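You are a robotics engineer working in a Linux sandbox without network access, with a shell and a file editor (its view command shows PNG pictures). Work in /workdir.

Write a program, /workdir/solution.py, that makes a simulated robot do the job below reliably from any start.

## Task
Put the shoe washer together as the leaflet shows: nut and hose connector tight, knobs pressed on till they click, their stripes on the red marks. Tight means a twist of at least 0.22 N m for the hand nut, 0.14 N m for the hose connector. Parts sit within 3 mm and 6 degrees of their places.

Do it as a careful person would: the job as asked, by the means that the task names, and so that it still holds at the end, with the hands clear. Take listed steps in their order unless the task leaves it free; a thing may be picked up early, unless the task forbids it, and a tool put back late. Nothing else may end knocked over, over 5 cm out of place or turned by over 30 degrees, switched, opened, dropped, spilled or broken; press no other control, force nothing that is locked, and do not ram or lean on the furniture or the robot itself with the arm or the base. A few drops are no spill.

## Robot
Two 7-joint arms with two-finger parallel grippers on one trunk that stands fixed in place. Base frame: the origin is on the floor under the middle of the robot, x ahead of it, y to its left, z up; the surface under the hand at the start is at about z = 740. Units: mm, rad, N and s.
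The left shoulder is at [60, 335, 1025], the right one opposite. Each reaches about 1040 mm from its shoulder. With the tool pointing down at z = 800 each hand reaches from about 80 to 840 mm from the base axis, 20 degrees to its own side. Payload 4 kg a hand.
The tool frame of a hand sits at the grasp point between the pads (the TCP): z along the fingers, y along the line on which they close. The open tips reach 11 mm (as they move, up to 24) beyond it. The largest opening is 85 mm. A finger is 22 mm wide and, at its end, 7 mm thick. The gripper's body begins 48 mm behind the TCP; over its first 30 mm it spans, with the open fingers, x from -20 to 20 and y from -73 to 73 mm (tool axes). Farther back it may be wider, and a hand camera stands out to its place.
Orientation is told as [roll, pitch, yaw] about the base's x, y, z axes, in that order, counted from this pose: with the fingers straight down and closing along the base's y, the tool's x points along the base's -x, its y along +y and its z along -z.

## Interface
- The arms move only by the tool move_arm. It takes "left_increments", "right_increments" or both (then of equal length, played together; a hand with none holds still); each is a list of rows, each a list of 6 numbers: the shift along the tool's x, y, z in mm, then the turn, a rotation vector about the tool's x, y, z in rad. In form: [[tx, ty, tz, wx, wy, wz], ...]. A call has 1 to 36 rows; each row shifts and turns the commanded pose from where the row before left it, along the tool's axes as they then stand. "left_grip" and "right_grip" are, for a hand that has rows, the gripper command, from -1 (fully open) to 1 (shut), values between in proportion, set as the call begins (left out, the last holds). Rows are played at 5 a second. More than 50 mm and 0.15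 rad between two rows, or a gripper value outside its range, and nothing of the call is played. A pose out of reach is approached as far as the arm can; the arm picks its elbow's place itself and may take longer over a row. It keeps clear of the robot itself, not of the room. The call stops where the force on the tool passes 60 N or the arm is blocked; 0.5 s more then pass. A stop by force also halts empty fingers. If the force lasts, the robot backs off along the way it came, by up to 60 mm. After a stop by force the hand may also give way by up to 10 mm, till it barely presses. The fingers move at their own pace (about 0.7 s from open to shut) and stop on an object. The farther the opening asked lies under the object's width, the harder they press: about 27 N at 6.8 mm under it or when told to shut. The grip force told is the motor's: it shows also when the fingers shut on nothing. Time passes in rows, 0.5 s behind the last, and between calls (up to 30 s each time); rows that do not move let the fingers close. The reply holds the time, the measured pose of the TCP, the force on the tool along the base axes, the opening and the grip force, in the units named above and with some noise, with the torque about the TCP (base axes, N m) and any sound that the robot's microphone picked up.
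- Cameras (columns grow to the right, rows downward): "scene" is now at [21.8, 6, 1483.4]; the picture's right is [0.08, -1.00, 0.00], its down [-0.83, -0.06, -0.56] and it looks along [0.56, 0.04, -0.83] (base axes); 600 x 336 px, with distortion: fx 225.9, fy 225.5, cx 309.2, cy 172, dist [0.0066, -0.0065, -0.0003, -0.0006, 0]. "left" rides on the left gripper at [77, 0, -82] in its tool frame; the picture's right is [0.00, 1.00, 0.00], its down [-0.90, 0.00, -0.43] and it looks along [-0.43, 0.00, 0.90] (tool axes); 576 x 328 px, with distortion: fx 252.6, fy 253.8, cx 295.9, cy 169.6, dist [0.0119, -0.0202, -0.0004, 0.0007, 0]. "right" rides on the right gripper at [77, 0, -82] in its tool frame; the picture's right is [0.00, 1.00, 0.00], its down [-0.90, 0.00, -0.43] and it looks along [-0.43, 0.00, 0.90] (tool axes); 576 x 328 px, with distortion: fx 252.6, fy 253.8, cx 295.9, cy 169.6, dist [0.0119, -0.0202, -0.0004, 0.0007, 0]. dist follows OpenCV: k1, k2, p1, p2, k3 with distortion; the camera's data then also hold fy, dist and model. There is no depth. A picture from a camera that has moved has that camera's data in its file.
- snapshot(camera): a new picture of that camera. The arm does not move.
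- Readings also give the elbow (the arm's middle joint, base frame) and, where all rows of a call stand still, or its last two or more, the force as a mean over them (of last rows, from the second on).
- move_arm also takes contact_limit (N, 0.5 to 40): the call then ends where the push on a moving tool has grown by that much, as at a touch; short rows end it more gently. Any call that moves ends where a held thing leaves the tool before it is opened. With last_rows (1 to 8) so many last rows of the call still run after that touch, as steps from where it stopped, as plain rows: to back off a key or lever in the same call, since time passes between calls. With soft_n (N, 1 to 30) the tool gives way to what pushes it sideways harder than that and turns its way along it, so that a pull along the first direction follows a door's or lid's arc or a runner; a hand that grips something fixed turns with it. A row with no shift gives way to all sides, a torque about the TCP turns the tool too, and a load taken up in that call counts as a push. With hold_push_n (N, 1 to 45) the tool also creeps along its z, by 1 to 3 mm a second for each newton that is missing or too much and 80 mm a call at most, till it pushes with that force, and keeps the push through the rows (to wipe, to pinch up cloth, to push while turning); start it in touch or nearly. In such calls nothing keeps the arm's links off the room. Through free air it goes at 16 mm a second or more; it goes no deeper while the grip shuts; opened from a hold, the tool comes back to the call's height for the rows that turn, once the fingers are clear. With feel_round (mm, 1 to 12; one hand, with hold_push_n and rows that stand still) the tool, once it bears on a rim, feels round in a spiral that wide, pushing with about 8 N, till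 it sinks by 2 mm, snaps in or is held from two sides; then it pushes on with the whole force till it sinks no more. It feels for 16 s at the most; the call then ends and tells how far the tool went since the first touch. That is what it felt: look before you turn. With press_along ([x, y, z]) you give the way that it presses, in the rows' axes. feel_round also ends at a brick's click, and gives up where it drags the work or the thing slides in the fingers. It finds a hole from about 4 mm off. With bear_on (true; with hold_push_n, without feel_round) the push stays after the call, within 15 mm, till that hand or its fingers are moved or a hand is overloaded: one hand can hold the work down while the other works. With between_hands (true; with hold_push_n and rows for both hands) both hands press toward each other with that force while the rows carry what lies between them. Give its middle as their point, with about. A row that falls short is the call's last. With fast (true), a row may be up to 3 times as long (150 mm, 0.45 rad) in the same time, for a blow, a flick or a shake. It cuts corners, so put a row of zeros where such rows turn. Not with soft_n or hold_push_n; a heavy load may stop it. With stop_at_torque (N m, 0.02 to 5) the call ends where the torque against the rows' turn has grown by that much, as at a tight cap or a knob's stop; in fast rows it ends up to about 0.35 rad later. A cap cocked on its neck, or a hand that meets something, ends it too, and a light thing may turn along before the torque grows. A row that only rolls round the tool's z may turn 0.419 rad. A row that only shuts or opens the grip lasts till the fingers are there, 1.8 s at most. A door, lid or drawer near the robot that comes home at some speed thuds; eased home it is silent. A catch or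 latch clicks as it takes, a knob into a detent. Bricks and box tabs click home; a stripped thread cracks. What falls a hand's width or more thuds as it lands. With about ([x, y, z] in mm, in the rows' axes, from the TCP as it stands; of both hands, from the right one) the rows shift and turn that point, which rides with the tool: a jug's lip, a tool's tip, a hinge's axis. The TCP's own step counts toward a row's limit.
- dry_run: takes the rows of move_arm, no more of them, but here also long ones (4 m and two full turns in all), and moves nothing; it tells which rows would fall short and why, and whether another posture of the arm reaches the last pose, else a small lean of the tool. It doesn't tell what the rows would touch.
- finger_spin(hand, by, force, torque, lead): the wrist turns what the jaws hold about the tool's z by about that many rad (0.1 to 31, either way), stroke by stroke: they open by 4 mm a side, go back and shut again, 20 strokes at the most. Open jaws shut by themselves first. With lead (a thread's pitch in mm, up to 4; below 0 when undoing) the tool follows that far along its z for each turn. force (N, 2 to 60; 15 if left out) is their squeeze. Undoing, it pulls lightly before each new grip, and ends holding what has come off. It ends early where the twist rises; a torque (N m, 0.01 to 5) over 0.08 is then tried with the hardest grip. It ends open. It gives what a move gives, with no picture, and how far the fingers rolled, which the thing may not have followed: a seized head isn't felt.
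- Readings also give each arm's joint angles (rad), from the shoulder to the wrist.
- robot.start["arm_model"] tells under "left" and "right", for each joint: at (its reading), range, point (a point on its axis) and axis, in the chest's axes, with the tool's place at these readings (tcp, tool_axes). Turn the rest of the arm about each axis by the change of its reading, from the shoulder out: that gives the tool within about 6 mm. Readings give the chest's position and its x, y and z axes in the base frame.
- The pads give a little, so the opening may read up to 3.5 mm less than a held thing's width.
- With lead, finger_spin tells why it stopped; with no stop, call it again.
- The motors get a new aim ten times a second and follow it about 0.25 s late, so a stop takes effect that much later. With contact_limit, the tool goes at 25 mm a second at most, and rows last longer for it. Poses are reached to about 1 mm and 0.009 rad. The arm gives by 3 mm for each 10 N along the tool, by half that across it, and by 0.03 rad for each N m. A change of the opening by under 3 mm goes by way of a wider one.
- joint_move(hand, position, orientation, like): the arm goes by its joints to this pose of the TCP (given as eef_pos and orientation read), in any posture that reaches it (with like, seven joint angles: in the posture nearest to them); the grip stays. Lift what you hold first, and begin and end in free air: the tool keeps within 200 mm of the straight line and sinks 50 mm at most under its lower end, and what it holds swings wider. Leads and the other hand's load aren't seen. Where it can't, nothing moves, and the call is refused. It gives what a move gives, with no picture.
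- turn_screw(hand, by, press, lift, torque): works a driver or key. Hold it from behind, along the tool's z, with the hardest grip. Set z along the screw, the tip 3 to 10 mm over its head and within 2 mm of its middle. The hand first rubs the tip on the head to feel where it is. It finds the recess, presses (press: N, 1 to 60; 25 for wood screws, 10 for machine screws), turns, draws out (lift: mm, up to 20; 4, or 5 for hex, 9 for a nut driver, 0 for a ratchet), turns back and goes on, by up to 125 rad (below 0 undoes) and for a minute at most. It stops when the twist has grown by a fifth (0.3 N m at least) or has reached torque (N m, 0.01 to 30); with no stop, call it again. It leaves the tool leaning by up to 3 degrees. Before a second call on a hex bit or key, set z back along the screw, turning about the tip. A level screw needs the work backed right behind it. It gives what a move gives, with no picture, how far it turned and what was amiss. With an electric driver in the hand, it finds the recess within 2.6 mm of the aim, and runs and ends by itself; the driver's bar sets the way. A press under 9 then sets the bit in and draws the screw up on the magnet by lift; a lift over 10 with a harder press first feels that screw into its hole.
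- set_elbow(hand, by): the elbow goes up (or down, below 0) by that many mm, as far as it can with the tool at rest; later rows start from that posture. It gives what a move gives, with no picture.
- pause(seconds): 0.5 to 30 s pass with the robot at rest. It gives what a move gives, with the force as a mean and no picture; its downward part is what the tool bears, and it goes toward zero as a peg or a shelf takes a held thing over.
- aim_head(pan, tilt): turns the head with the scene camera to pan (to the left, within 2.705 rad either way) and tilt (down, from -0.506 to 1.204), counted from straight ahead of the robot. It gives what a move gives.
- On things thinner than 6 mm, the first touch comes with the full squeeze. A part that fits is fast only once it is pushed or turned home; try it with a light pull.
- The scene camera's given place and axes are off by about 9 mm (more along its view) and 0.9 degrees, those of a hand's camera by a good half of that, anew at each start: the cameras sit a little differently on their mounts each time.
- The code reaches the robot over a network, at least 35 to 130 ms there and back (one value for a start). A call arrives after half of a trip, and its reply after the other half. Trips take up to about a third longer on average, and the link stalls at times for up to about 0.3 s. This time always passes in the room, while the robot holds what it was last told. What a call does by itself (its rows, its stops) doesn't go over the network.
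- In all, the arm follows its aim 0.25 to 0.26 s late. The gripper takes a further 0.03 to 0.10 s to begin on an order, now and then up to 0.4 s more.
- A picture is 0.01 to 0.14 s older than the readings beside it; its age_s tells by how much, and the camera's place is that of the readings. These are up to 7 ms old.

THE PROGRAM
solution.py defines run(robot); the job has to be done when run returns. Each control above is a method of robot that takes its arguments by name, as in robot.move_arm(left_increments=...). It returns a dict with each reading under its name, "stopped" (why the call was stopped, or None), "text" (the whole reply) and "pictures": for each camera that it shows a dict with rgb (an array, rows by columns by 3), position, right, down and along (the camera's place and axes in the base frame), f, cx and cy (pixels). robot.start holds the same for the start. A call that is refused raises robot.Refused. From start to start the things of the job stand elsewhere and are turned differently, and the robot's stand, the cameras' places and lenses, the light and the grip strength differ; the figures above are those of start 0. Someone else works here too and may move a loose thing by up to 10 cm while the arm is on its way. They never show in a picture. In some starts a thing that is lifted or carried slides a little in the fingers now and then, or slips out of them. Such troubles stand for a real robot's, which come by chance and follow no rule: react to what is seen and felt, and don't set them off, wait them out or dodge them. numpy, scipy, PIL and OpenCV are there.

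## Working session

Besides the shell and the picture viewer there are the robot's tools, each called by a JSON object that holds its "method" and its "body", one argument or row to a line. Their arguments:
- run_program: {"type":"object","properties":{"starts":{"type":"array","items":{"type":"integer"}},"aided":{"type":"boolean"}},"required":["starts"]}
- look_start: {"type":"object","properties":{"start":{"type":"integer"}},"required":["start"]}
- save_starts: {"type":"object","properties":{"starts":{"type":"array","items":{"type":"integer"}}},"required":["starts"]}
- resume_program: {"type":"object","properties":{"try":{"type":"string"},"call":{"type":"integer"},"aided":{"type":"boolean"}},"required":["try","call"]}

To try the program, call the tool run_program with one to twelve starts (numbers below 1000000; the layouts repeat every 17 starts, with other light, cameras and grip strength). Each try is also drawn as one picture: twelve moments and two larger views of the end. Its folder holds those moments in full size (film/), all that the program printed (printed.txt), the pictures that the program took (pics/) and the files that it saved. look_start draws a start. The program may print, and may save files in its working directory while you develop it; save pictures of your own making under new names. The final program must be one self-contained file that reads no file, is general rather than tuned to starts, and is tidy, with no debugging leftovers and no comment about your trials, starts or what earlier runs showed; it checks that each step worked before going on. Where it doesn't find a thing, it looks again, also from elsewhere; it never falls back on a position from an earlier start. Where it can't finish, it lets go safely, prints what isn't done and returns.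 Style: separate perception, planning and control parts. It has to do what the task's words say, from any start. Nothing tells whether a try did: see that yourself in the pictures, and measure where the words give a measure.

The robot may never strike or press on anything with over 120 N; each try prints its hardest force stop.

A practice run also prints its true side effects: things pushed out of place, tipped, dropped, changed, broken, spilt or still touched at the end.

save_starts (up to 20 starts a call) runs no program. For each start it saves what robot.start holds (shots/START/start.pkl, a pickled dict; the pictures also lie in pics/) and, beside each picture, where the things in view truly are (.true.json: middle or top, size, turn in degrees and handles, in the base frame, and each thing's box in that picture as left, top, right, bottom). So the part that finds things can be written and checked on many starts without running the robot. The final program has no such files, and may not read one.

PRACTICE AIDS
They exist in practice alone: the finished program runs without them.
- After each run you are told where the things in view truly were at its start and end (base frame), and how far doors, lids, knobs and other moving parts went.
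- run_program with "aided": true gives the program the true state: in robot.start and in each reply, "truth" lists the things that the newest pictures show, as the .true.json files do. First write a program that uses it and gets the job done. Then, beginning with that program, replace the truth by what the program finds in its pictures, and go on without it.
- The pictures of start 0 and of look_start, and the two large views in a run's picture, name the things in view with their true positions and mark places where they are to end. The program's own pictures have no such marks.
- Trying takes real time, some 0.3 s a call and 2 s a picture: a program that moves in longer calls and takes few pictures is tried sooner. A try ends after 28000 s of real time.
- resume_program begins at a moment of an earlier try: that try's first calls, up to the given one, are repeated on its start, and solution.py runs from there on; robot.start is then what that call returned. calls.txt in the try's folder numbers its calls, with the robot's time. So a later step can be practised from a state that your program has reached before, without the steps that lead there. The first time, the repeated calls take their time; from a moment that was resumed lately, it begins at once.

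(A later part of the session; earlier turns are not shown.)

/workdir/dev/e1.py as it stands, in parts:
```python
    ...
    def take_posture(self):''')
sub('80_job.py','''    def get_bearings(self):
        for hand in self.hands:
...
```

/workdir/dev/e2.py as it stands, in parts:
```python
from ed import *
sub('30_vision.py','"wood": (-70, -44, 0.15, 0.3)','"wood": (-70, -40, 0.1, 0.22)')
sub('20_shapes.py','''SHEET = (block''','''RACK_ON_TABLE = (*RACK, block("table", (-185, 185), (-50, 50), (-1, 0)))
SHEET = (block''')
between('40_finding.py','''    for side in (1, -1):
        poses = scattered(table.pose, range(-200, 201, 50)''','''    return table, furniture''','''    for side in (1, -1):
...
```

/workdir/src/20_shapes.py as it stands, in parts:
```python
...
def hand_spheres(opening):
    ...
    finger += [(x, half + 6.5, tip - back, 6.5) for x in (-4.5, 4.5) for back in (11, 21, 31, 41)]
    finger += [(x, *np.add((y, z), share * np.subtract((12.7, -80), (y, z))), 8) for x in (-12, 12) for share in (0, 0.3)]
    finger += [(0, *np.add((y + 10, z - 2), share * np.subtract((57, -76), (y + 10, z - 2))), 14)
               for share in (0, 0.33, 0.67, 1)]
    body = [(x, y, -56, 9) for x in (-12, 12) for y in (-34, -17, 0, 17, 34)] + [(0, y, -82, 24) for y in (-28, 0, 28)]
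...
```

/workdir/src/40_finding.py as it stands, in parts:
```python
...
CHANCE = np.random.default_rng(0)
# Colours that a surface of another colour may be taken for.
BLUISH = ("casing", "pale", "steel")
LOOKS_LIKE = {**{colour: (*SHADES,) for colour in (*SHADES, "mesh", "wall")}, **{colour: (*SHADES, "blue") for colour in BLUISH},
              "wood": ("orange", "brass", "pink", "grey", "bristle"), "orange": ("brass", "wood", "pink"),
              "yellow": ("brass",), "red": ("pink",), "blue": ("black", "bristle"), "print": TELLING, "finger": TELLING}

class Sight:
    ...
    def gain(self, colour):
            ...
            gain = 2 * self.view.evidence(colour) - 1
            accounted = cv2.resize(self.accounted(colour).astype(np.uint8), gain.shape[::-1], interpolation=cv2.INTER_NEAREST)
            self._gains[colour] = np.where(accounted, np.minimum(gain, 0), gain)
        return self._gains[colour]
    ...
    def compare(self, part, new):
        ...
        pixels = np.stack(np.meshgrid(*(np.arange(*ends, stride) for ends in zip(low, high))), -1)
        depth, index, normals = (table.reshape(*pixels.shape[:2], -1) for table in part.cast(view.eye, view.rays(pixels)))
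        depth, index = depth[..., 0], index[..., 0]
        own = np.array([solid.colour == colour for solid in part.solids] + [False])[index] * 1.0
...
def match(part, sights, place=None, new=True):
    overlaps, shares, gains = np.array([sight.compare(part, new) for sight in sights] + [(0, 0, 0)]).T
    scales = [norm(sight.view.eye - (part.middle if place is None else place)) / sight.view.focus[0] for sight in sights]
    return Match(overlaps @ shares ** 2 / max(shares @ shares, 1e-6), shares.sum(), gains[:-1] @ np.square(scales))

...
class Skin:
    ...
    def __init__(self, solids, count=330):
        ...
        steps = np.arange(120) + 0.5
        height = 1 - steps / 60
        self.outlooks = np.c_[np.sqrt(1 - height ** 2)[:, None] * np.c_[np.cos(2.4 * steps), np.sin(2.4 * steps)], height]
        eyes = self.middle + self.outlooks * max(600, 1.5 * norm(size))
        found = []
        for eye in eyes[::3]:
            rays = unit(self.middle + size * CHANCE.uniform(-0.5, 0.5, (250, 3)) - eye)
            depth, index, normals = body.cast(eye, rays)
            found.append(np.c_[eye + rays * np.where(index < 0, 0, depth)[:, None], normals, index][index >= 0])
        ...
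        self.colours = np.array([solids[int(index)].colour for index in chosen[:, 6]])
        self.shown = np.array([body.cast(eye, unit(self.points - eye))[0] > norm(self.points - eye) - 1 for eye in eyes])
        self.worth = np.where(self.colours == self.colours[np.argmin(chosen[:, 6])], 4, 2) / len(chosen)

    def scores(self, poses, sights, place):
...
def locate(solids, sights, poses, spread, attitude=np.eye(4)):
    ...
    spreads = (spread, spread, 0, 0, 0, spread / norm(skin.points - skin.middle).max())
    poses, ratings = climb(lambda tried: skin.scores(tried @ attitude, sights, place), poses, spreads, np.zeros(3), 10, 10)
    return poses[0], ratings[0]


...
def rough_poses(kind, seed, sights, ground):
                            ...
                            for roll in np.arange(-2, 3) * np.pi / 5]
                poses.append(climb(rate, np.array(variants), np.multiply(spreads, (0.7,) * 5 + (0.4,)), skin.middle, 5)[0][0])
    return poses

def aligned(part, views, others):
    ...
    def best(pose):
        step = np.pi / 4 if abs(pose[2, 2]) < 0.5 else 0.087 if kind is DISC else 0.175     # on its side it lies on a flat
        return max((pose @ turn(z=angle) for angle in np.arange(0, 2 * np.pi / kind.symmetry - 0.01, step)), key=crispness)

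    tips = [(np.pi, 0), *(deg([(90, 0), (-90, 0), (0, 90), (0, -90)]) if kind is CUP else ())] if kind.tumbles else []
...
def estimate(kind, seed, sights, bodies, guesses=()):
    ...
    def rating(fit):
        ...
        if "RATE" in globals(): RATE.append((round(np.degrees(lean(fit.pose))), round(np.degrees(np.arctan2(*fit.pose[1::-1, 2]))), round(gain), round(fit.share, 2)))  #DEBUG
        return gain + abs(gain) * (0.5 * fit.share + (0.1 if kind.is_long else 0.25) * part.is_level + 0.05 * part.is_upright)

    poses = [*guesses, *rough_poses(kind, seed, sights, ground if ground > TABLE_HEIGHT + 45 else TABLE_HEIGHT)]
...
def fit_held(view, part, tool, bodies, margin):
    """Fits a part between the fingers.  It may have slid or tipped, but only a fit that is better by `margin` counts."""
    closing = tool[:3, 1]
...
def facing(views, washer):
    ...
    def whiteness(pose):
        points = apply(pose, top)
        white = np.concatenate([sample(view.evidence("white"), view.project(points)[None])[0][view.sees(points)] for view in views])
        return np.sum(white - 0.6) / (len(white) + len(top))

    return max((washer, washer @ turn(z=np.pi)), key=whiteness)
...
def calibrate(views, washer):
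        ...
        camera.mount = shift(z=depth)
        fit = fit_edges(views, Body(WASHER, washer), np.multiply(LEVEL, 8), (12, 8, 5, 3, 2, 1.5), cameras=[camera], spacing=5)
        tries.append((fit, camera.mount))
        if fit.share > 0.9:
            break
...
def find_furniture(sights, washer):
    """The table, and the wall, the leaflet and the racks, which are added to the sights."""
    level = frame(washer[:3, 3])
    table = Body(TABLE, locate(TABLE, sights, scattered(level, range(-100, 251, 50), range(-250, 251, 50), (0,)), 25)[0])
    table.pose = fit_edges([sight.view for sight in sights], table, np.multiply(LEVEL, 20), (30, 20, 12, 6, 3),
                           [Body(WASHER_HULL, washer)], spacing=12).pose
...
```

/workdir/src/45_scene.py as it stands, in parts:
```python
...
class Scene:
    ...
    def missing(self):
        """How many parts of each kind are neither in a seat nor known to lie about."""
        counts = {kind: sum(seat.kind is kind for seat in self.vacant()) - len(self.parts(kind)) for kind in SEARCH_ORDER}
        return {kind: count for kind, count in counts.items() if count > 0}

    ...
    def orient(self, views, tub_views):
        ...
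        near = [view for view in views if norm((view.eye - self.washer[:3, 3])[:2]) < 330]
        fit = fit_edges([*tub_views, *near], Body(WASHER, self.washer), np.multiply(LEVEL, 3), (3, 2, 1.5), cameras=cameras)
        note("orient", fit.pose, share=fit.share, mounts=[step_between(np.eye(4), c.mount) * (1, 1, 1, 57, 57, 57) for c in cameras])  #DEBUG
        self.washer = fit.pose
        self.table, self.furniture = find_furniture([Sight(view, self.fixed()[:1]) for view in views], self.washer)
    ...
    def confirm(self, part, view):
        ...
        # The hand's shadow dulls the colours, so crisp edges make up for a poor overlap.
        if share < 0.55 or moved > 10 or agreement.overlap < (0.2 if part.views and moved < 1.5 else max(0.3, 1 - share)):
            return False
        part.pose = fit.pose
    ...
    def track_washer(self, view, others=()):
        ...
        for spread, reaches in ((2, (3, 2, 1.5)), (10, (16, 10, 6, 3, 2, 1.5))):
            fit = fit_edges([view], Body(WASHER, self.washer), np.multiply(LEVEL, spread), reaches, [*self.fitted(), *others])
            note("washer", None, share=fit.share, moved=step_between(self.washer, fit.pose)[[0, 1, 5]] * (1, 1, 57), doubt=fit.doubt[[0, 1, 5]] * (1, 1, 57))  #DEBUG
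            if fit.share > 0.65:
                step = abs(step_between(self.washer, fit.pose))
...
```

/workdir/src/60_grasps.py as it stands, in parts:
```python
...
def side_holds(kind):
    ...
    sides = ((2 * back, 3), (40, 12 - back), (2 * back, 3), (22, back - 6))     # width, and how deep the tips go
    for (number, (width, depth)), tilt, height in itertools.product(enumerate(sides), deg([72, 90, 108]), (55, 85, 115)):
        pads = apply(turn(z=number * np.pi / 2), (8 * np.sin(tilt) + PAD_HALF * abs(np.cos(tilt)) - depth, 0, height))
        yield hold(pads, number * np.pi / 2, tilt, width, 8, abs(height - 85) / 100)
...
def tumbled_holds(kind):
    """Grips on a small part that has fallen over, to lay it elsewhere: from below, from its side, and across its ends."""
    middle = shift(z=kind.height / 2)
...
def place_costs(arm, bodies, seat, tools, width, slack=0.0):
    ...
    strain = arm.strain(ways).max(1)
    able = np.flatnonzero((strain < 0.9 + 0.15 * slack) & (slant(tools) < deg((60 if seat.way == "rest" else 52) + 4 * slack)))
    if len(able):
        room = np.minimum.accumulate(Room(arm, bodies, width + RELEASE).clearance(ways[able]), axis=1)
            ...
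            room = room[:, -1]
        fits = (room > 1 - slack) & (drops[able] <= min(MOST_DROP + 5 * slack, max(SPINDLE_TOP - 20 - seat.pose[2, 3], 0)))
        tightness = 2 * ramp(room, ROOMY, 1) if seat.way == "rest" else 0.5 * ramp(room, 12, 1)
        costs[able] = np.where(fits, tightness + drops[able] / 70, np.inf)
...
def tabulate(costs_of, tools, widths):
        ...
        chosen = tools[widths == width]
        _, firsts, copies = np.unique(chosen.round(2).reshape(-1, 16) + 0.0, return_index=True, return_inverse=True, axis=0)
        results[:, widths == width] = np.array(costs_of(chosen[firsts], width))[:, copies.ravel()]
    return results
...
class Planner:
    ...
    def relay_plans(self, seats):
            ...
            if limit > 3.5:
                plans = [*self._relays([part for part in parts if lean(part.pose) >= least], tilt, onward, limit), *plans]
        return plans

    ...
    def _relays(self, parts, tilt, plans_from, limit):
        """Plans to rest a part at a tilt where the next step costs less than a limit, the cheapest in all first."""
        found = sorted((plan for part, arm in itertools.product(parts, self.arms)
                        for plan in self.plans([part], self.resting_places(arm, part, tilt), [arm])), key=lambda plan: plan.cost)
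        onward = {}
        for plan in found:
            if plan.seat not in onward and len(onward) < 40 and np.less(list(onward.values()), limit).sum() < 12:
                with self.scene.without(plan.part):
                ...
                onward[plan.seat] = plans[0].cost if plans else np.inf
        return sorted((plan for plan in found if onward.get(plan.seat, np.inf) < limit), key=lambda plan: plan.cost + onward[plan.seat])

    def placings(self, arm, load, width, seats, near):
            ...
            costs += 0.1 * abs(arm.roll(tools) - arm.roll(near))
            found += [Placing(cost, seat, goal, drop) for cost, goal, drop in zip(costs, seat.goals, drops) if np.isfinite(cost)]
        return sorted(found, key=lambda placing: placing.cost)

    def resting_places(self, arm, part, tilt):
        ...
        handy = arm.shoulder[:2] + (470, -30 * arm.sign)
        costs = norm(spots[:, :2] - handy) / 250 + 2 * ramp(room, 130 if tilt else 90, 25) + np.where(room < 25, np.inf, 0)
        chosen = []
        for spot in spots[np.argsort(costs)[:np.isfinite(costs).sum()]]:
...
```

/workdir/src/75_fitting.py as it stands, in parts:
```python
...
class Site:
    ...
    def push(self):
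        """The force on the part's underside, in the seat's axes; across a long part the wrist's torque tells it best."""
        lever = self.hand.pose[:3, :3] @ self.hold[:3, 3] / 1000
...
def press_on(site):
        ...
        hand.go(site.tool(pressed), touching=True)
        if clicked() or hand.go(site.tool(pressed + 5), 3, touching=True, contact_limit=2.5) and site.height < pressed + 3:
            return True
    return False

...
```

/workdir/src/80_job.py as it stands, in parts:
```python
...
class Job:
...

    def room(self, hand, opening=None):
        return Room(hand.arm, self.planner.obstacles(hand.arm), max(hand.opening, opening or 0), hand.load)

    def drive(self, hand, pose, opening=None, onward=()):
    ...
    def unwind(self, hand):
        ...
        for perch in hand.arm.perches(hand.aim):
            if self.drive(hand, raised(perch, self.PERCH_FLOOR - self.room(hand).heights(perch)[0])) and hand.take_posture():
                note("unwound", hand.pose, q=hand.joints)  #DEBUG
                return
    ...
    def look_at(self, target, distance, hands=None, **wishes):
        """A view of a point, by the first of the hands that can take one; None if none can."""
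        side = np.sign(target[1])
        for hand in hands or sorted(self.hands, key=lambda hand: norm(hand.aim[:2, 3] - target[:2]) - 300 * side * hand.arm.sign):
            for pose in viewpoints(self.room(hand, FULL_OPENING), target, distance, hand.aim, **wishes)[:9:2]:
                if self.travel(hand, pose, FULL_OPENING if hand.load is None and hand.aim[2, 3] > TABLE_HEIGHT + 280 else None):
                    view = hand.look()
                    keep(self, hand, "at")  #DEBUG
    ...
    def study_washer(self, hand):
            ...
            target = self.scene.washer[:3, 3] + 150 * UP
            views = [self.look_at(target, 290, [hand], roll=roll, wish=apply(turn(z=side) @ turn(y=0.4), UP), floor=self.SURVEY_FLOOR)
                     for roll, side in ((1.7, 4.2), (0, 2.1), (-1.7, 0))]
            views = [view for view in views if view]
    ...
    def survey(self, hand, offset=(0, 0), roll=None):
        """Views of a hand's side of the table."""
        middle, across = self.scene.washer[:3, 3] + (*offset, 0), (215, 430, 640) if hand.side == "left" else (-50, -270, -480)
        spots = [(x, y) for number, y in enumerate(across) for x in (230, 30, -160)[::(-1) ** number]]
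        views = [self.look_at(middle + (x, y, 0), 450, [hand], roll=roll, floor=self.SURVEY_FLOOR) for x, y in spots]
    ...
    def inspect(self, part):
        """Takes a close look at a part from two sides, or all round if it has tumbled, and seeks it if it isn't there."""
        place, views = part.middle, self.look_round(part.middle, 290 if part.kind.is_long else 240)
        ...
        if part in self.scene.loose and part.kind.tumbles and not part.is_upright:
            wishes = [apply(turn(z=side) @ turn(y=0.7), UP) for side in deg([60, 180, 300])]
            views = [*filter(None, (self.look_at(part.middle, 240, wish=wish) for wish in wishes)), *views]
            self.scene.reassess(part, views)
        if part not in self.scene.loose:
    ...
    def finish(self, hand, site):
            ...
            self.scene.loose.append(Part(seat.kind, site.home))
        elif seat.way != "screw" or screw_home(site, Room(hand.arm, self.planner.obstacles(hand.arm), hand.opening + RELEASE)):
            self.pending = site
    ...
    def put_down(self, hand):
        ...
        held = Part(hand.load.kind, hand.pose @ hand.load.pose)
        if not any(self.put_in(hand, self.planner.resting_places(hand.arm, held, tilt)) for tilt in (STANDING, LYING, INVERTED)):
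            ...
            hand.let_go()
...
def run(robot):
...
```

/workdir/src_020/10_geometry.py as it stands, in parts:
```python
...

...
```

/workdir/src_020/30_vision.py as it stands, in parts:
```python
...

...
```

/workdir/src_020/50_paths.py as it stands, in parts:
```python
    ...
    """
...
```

```bash
cd /workdir; cp -r src src_022; cd dev; export OMP_NUM_THREADS=1 OPENBLAS_NUM_THREADS=1; python3 - <<'E'
from ed import *
sub('20_shapes.py','''    finger += [(x, *np.add((y, z), share * np.subtract((12.7, -80), (y, z))), 8) for x in (-12, 12) for share in (0, 0.3)]
''','''    finger += [(x, *np.add((y, z), share * np.subtract((12.7, -80), (y, z))), 8)
               for x in (-12, 12) for share in (0, 0.3)]
''')
sub('30_vision.py','''        at = moved(step)
        return np.concatenate([group.misses(inverse(group.view.pose @ mounts.get(id(group.view.camera), np.eye(4))) @ at)
                               for group in groups])
''','''        at, eyes = moved(step), [group.view.pose @ mounts.get(id(group.view.camera), np.eye(4)) for group in groups]
        return np.concatenate([group.misses(inverse(eye) @ at) for group, eye in zip(groups, eyes)])
''')
F='40_finding.py'
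sub(F,'''LOOKS_LIKE = {**{colour: (*SHADES,) for colour in (*SHADES, "mesh", "wall")}, **{colour: (*SHADES, "blue") for colour in BLUISH},
''','''LOOKS_LIKE = {**{colour: (*SHADES,) for colour in (*SHADES, "mesh", "wall")},
              **{colour: (*SHADES, "blue") for colour in BLUISH},
''')
sub(F,'''# Colours that a surface of another colour may be taken for.
BLUISH = ("casing", "pale", "steel")
''','''BLUISH = ("casing", "pale", "steel")
# Colours that a surface of another colour may be taken for.
''')
sub(F,'''            accounted = cv2.resize(self.accounted(colour).astype(np.uint8), gain.shape[::-1], interpolation=cv2.INTER_NEAREST)
''','''            cells = self.accounted(colour).astype(np.uint8)
            accounted = cv2.resize(cells, gain.shape[::-1], interpolation=cv2.INTER_NEAREST)
''')
sub(F,'''        depth, index, normals = (table.reshape(*pixels.shape[:2], -1) for table in part.cast(view.eye, view.rays(pixels)))
''','''        hits = part.cast(view.eye, view.rays(pixels))
        depth, index, normals = (table.reshape(*pixels.shape[:2], -1) for table in hits)
''')
sub(F,'''    scales = [norm(sight.view.eye - (part.middle if place is None else place)) / sight.view.focus[0] for sight in sights]
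''','''    place = part.middle if place is None else place
    scales = [norm(sight.view.eye - place) / sight.view.focus[0] for sight in sights]
''')
sub(F,'''        height = 1 - steps / 60
        self.outlooks = np.c_[np.sqrt(1 - height ** 2)[:, None] * np.c_[np.cos(2.4 * steps), np.sin(2.4 * steps)], height]
''','''        height, around = 1 - steps / 60, np.c_[np.cos(2.4 * steps), np.sin(2.4 * steps)]
        self.outlooks = np.c_[np.sqrt(1 - height ** 2)[:, None] * around, height]
''')
sub(F,'''        self.shown = np.array([body.cast(eye, unit(self.points - eye))[0] > norm(self.points - eye) - 1 for eye in eyes])
''','''        self.shown = np.array([body.cast(eye, unit(self.points - eye))[0] > norm(self.points - eye) - 1
                               for eye in eyes])
''')
sub(F,'''    poses, ratings = climb(lambda tried: skin.scores(tried @ attitude, sights, place), poses, spreads, np.zeros(3), 10, 10)
''','''    poses, ratings = climb(lambda tried: skin.scores(tried @ attitude, sights, place),
                           poses, spreads, np.zeros(3), chains=10, rounds=10)
''')
sub(F,'''    found = []
    for leans, spreads in ((np.zeros(100), (3, 3, 5, 0, 0, 0.4)),
                           (CHANCE.choice([0.3, 0.6, 0.9, 1.2, 1.4] + [np.pi / 2] * 4, 500), (4, 4, 12, 0.1, 0.1, 0.4))):
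''','''    found, fallen = [], CHANCE.choice([0.3, 0.6, 0.9, 1.2, 1.4] + [np.pi / 2] * 4, 500)
    for leans, spreads in ((np.zeros(100), (3, 3, 5, 0, 0, 0.4)), (fallen, (4, 4, 12, 0.1, 0.1, 0.4))):
''')
sub(F,'''                poses.append(climb(rate, np.array(variants), np.multiply(spreads, (0.7,) * 5 + (0.4,)), skin.middle, 5)[0][0])
''','''                closer = np.multiply(spreads, (0.7,) * 5 + (0.4,))
                poses.append(climb(rate, np.array(variants), closer, skin.middle, 5)[0][0])
''')
sub(F,'''        step = np.pi / 4 if abs(pose[2, 2]) < 0.5 else 0.087 if kind is DISC else 0.175     # on its side it lies on a flat
        return max((pose @ turn(z=angle) for angle in np.arange(0, 2 * np.pi / kind.symmetry - 0.01, step)), key=crispness)
''','''        on_a_flat = abs(pose[2, 2]) < 0.5
        angles = deg(np.arange(0, 360 / kind.symmetry, 45 if on_a_flat else 5 if kind is DISC else 10))
        return max((pose @ turn(z=angle) for angle in angles), key=crispness)
''')
sub(F,'''        return gain + abs(gain) * (0.5 * fit.share + (0.1 if kind.is_long else 0.25) * part.is_level + 0.05 * part.is_upright)
''','''        likelihood = (0.1 if kind.is_long else 0.25) * part.is_level + 0.05 * part.is_upright
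        return gain + abs(gain) * (0.5 * fit.share + likelihood)
''')
sub(F,'''"""Fits a part between the fingers.  It may have slid or tipped, but only a fit that is better by `margin` counts."""''','''"""Fits a part between the fingers.  That it has slid or tipped counts only if the fit is better by `margin`."""''')
sub(F,'''        white = np.concatenate([sample(view.evidence("white"), view.project(points)[None])[0][view.sees(points)] for view in views])
''','''        white = np.concatenate([sample(view.evidence("white"), view.project(points)[None])[0][view.sees(points)]
                                for view in views])
''')
sub(F,'''(12, 8, 5, 3, 2, 1.5), cameras=[camera], spacing=5)
''','''(12, 8, 5, 3, 2, 1.5),
                        cameras=[camera], spacing=5)
''')
sub(F,'''    level = frame(washer[:3, 3])
    table = Body(TABLE, locate(TABLE, sights, scattered(level, range(-100, 251, 50), range(-250, 251, 50), (0,)), 25)[0])
''','''    poses = scattered(frame(washer[:3, 3]), range(-100, 251, 50), range(-250, 251, 50), (0,))
    table = Body(TABLE, locate(TABLE, sights, poses, 25)[0])
''')
F='45_scene.py'
sub(F,'''        counts = {kind: sum(seat.kind is kind for seat in self.vacant()) - len(self.parts(kind)) for kind in SEARCH_ORDER}
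''','''        wanted = [seat.kind for seat in self.vacant()]
        counts = {kind: wanted.count(kind) - len(self.parts(kind)) for kind in SEARCH_ORDER}
''')
sub(F,'''(3, 2, 1.5), cameras=cameras)
''','''(3, 2, 1.5),
                        cameras=cameras)
''')
sub(F,'''        if share < 0.55 or moved > 10 or agreement.overlap < (0.2 if part.views and moved < 1.5 else max(0.3, 1 - share)):
''','''        least_overlap = 0.2 if part.views and moved < 1.5 else max(0.3, 1 - share)
        if share < 0.55 or moved > 10 or agreement.overlap < least_overlap:
''')
sub(F,'''np.multiply(LEVEL, spread), reaches, [*self.fitted(), *others])
''','''np.multiply(LEVEL, spread), reaches,
                            [*self.fitted(), *others])
''')
sub('50_paths.py','''        for slant, tilt in sorted(itertools.product(slants, (0, 0.3, 0.55)), key=lambda way: norm(way[0]) + 1.5 * way[1]):
            top = frame(pose[:3, 3] + rise * (UP + slant),''','''        choices = itertools.product(drifts, (0, 0.3, 0.55))
        for drift, tilt in sorted(choices, key=lambda choice: norm(choice[0]) + 1.5 * choice[1]):
            top = frame(pose[:3, 3] + rise * (UP + drift),''')
sub('50_paths.py','slants = [0 * inward','drifts = [0 * inward'); sub('50_paths.py','slants += ','drifts += ')
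F='60_grasps.py'
sub(F,'''    for (number, (width, depth)), tilt, height in itertools.product(enumerate(sides), deg([72, 90, 108]), (55, 85, 115)):
''','''    for number, tilt, height in itertools.product(range(4), deg([72, 90, 108]), (55, 85, 115)):
        width, depth = sides[number]
''')
sub(F,'''"""Grips on a small part that has fallen over, to lay it elsewhere: from below, from its side, and across its ends."""''','''"""Grips on a small part that has fallen over: from below, from its side, and across its ends."""''')
sub(F,'''    able = np.flatnonzero((strain < 0.9 + 0.15 * slack) & (slant(tools) < deg((60 if seat.way == "rest" else 52) + 4 * slack)))
''','''    most_slant = deg((60 if seat.way == "rest" else 52) + 4 * slack)
    able = np.flatnonzero((strain < 0.9 + 0.15 * slack) & (slant(tools) < most_slant))
''')
sub(F,'''        fits = (room > 1 - slack) & (drops[able] <= min(MOST_DROP + 5 * slack, max(SPINDLE_TOP - 20 - seat.pose[2, 3], 0)))
''','''        most_drop = np.clip(SPINDLE_TOP - 20 - seat.pose[2, 3], 0, MOST_DROP + 5 * slack)
        fits = (room > 1 - slack) & (drops[able] <= most_drop)
''')
sub(F,'''        _, firsts, copies = np.unique(chosen.round(2).reshape(-1, 16) + 0.0, return_index=True, return_inverse=True, axis=0)
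''','''        keys = np.rint(100 * chosen).astype(int).reshape(-1, 16)
        _, firsts, copies = np.unique(keys, return_index=True, return_inverse=True, axis=0)
''')
sub(F,'''                plans = [*self._relays([part for part in parts if lean(part.pose) >= least], tilt, onward, limit), *plans]
''','''                plans = self._relays([part for part in parts if lean(part.pose) >= least], tilt, onward, limit) + plans
''')
sub(F,'''        found = sorted((plan for part, arm in itertools.product(parts, self.arms)
                        for plan in self.plans([part], self.resting_places(arm, part, tilt), [arm])), key=lambda plan: plan.cost)
        onward = {}
        for plan in found:
''','''        found = [plan for part, arm in itertools.product(parts, self.arms)
                 for plan in self.plans([part], self.resting_places(arm, part, tilt), [arm])]
        onward = {}
        for plan in sorted(found, key=lambda plan: plan.cost):
''')
sub(F,'''        return sorted((plan for plan in found if onward.get(plan.seat, np.inf) < limit), key=lambda plan: plan.cost + onward[plan.seat])
''','''        found = [plan for plan in found if onward.get(plan.seat, np.inf) < limit]
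        return sorted(found, key=lambda plan: plan.cost + onward[plan.seat])
''')
sub(F,'''            found += [Placing(cost, seat, goal, drop) for cost, goal, drop in zip(costs, seat.goals, drops) if np.isfinite(cost)]
''','''            found += [Placing(cost, seat, goal, drop) for cost, goal, drop in zip(costs, seat.goals, drops)
                      if np.isfinite(cost)]
''')
sub(F,'''        costs = norm(spots[:, :2] - handy) / 250 + 2 * ramp(room, 130 if tilt else 90, 25) + np.where(room < 25, np.inf, 0)
''','''        cramped = np.where(room < 25, np.inf, 2 * ramp(room, 130 if tilt else 90, 25))
        costs = norm(spots[:, :2] - handy) / 250 + cramped
''')
F='75_fitting.py'
sub(F,'''"""The force on the part's underside, in the seat's axes; across a long part the wrist's torque tells it best."""''','''"""The force on the part's underside, in the seat's axes; across a long part the torque tells it best."""''')
sub(F,'''        if clicked() or hand.go(site.tool(pressed + 5), 3, touching=True, contact_limit=2.5) and site.height < pressed + 3:
            return True
''','''        if clicked():
            return True
        if hand.go(site.tool(pressed + 5), 3, touching=True, contact_limit=2.5) and site.height < pressed + 3:
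            return True
''')
F='80_job.py'
sub(F,'''            if self.drive(hand, raised(perch, self.PERCH_FLOOR - self.room(hand).heights(perch)[0])) and hand.take_posture():
''','''            lift = self.PERCH_FLOOR - self.room(hand).heights(perch)[0]
            if self.drive(hand, raised(perch, lift)) and hand.take_posture():
''')
sub(F,'''        side = np.sign(target[1])
        for hand in hands or sorted(self.hands, key=lambda hand: norm(hand.aim[:2, 3] - target[:2]) - 300 * side * hand.arm.sign):
''','''        def remoteness(hand):
            return norm(hand.aim[:2, 3] - target[:2]) - 300 * np.sign(target[1]) * hand.arm.sign

        for hand in hands or sorted(self.hands, key=remoteness):
''')
sub(F,'''                if self.travel(hand, pose, FULL_OPENING if hand.load is None and hand.aim[2, 3] > TABLE_HEIGHT + 280 else None):
''','''                may_open = hand.load is None and hand.aim[2, 3] > TABLE_HEIGHT + 280
                if self.travel(hand, pose, FULL_OPENING if may_open else None):
''')
sub(F,'''roll=roll, wish=apply(turn(z=side) @ turn(y=0.4), UP), floor=self.SURVEY_FLOOR)
''','''roll=roll, wish=tilted(0.4, side), floor=self.SURVEY_FLOOR)
''')
sub(F,'''            wishes = [apply(turn(z=side) @ turn(y=0.7), UP) for side in deg([60, 180, 300])]
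            views = [*filter(None, (self.look_at(part.middle, 240, wish=wish) for wish in wishes)), *views]
''','''            aslant = [self.look_at(part.middle, 240, wish=tilted(0.7, side)) for side in deg([60, 180, 300])]
            views = [*filter(None, aslant), *views]
''')
sub('50_paths.py','''    directions = [UP] + [apply(turn(z=spin) @ turn(y=tilt), UP) for tilt in (0.25, 0.5, 0.8)
                         for spin in np.arange(12) * np.pi / 6]
''','''    directions = [UP] + [tilted(tilt, spin) for tilt in (0.25, 0.5, 0.8) for spin in np.arange(12) * np.pi / 6]
''')
sub('10_geometry.py','''def swing(''','''def tilted(angle, toward):
    """The direction that leans by an angle from straight up, toward a heading."""
    return apply(turn(z=toward) @ turn(y=angle), UP)


def swing(''')
sub(F,'''        middle, across = self.scene.washer[:3, 3] + (*offset, 0), (215, 430, 640) if hand.side == "left" else (-50, -270, -480)
''','''        middle = self.scene.washer[:3, 3] + (*offset, 0)
        across = (215, 430, 640) if hand.side == "left" else (-50, -270, -480)
''')
sub(F,'''"""Takes a close look at a part from two sides, or all round if it has tumbled, and seeks it if it isn't there."""''','''"""Takes a close look at a part, from all round if it has tumbled, and seeks it if it isn't there."""''')
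sub(F,'''screw_home(site, Room(hand.arm, self.planner.obstacles(hand.arm), hand.opening + RELEASE)):''','''screw_home(site, self.room(hand, hand.opening + RELEASE, loaded=False)):''')
sub(F,'''    def room(self, hand, opening=None):
        return Room(hand.arm, self.planner.obstacles(hand.arm), max(hand.opening, opening or 0), hand.load)
''','''    def room(self, hand, opening=None, loaded=True):
        obstacles = self.planner.obstacles(hand.arm)
        return Room(hand.arm, obstacles, max(hand.opening, opening or 0), hand.load if loaded else None)
''')
sub(F,'''        if not any(self.put_in(hand, self.planner.resting_places(hand.arm, held, tilt)) for tilt in (STANDING, LYING, INVERTED)):
''','''        places = (self.planner.resting_places(hand.arm, held, tilt) for tilt in (STANDING, LYING, INVERTED))
        if not any(self.put_in(hand, seats) for seats in places):
''')
sub(F,'''    vacant = job.scene.vacant()
    print("Not fitted: " + ", ".join(seat.kind.name for seat in vacant) + "." if vacant else "The shoe washer is together.")
''','''    vacant = ", ".join(seat.kind.name for seat in job.scene.vacant())
    print(f"Not fitted: {vacant}." if vacant else "The shoe washer is together.")
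''')
E
cd ..;  for f in src/*.py; do awk -v f=$(basename $f) 'length($0)>120 && $0 !~ /#DEBUG$/ {print f":"NR": "$0}' $f; done; python3 build.py -f; python3 - <<'E'
import ast,re,collections
src=open('/workdir/solution.py').read(); t=ast.parse(src)
names=collections.Counter(re.findall(r'\b[A-Za-z_]\w*\b',src))
defs=set()
for n in ast.walk(t):
    if isinstance(n,(ast.FunctionDef,ast.ClassDef)): defs.add(n.name)
    elif isinstance(n,ast.Name) and isinstance(n.ctx,ast.Store): defs.add(n.id)
    elif isinstance(n,ast.Attribute) and isinstance(n.ctx,ast.Store): defs.add(n.attr)
    elif isinstance(n,ast.alias): defs.add(n.asname or n.name)
print('once:',[d for d in defs if names[d]<2])
for f in ast.walk(t):
    if isinstance(f,ast.FunctionDef):
        loads={n.id for n in ast.walk(f) if isinstance(n,ast.Name) and isinstance(n.ctx,ast.Load)}
        st={n.id for n in ast.walk(f) if isinstance(n,ast.Name) and isinstance(n.ctx,ast.Store)}|{a.arg for a in f.args.args}
        un=st-loads-{'_','self'}
        if un: print(f.name,un)
import builtins
allstore=defs|{a.arg for n in ast.walk(t) if isinstance(n,ast.arguments) for a in [*n.args,*n.kwonlyargs,n.vararg,n.kwarg] if a}|{n.name for n in ast.walk(t) if isinstance(n,ast.ExceptHandler)}
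print('undefined',{n.id for n in ast.walk(t) if isinstance(n,ast.Name) and n.id not in allstore and not hasattr(builtins,n.id)})
print(len(src.splitlines()))
E
python3 build.py; cd dev; python3 g1.py 1,3
```

```text
once: ['run']
undefined set()
2685
1 10 wall RELAY3s:r0.7/1>0w22z85@[ 725. -394.]lie wall :r2.8/44>46
3 8 space:l3.0/37>37 wall RELAY2s:l2.7/31>19w32z85@[526. 553.]lie wall :l4.1/47>46 knob:l2.5/27>27
```

```bash
cd /workdir; ls; wc -l solution.py src/*.py; python3 -m py_compile solution.py && echo ok; ls runs | tail -8; df -h /workdir | tail -1; free -m
```

```text
__pycache__
build.py
dev
pics
runs
shots
solution.py
src
src_014
src_016
src_018
src_020
src_022
start0
truth_all.txt
v
  2746 solution.py
    19 src/00_head.py
   264 src/10_geometry.py
   251 src/20_shapes.py
   243 src/30_vision.py
   465 src/40_finding.py
   131 src/45_scene.py
   212 src/50_paths.py
   273 src/60_grasps.py
   134 src/70_hand.py
   279 src/75_fitting.py
   438 src/80_job.py
  5455 total
ok
020_start209
020_start210
020_start211
020_start215
021_start0
021_start2
022_start0
022_start2
/dev/vda        252G  3.1G   79G   4% /
               total        used        free      shared  buff/cache   available
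Mem:            3984         363        3482          13         375        3621
Swap:              0           0           0
```

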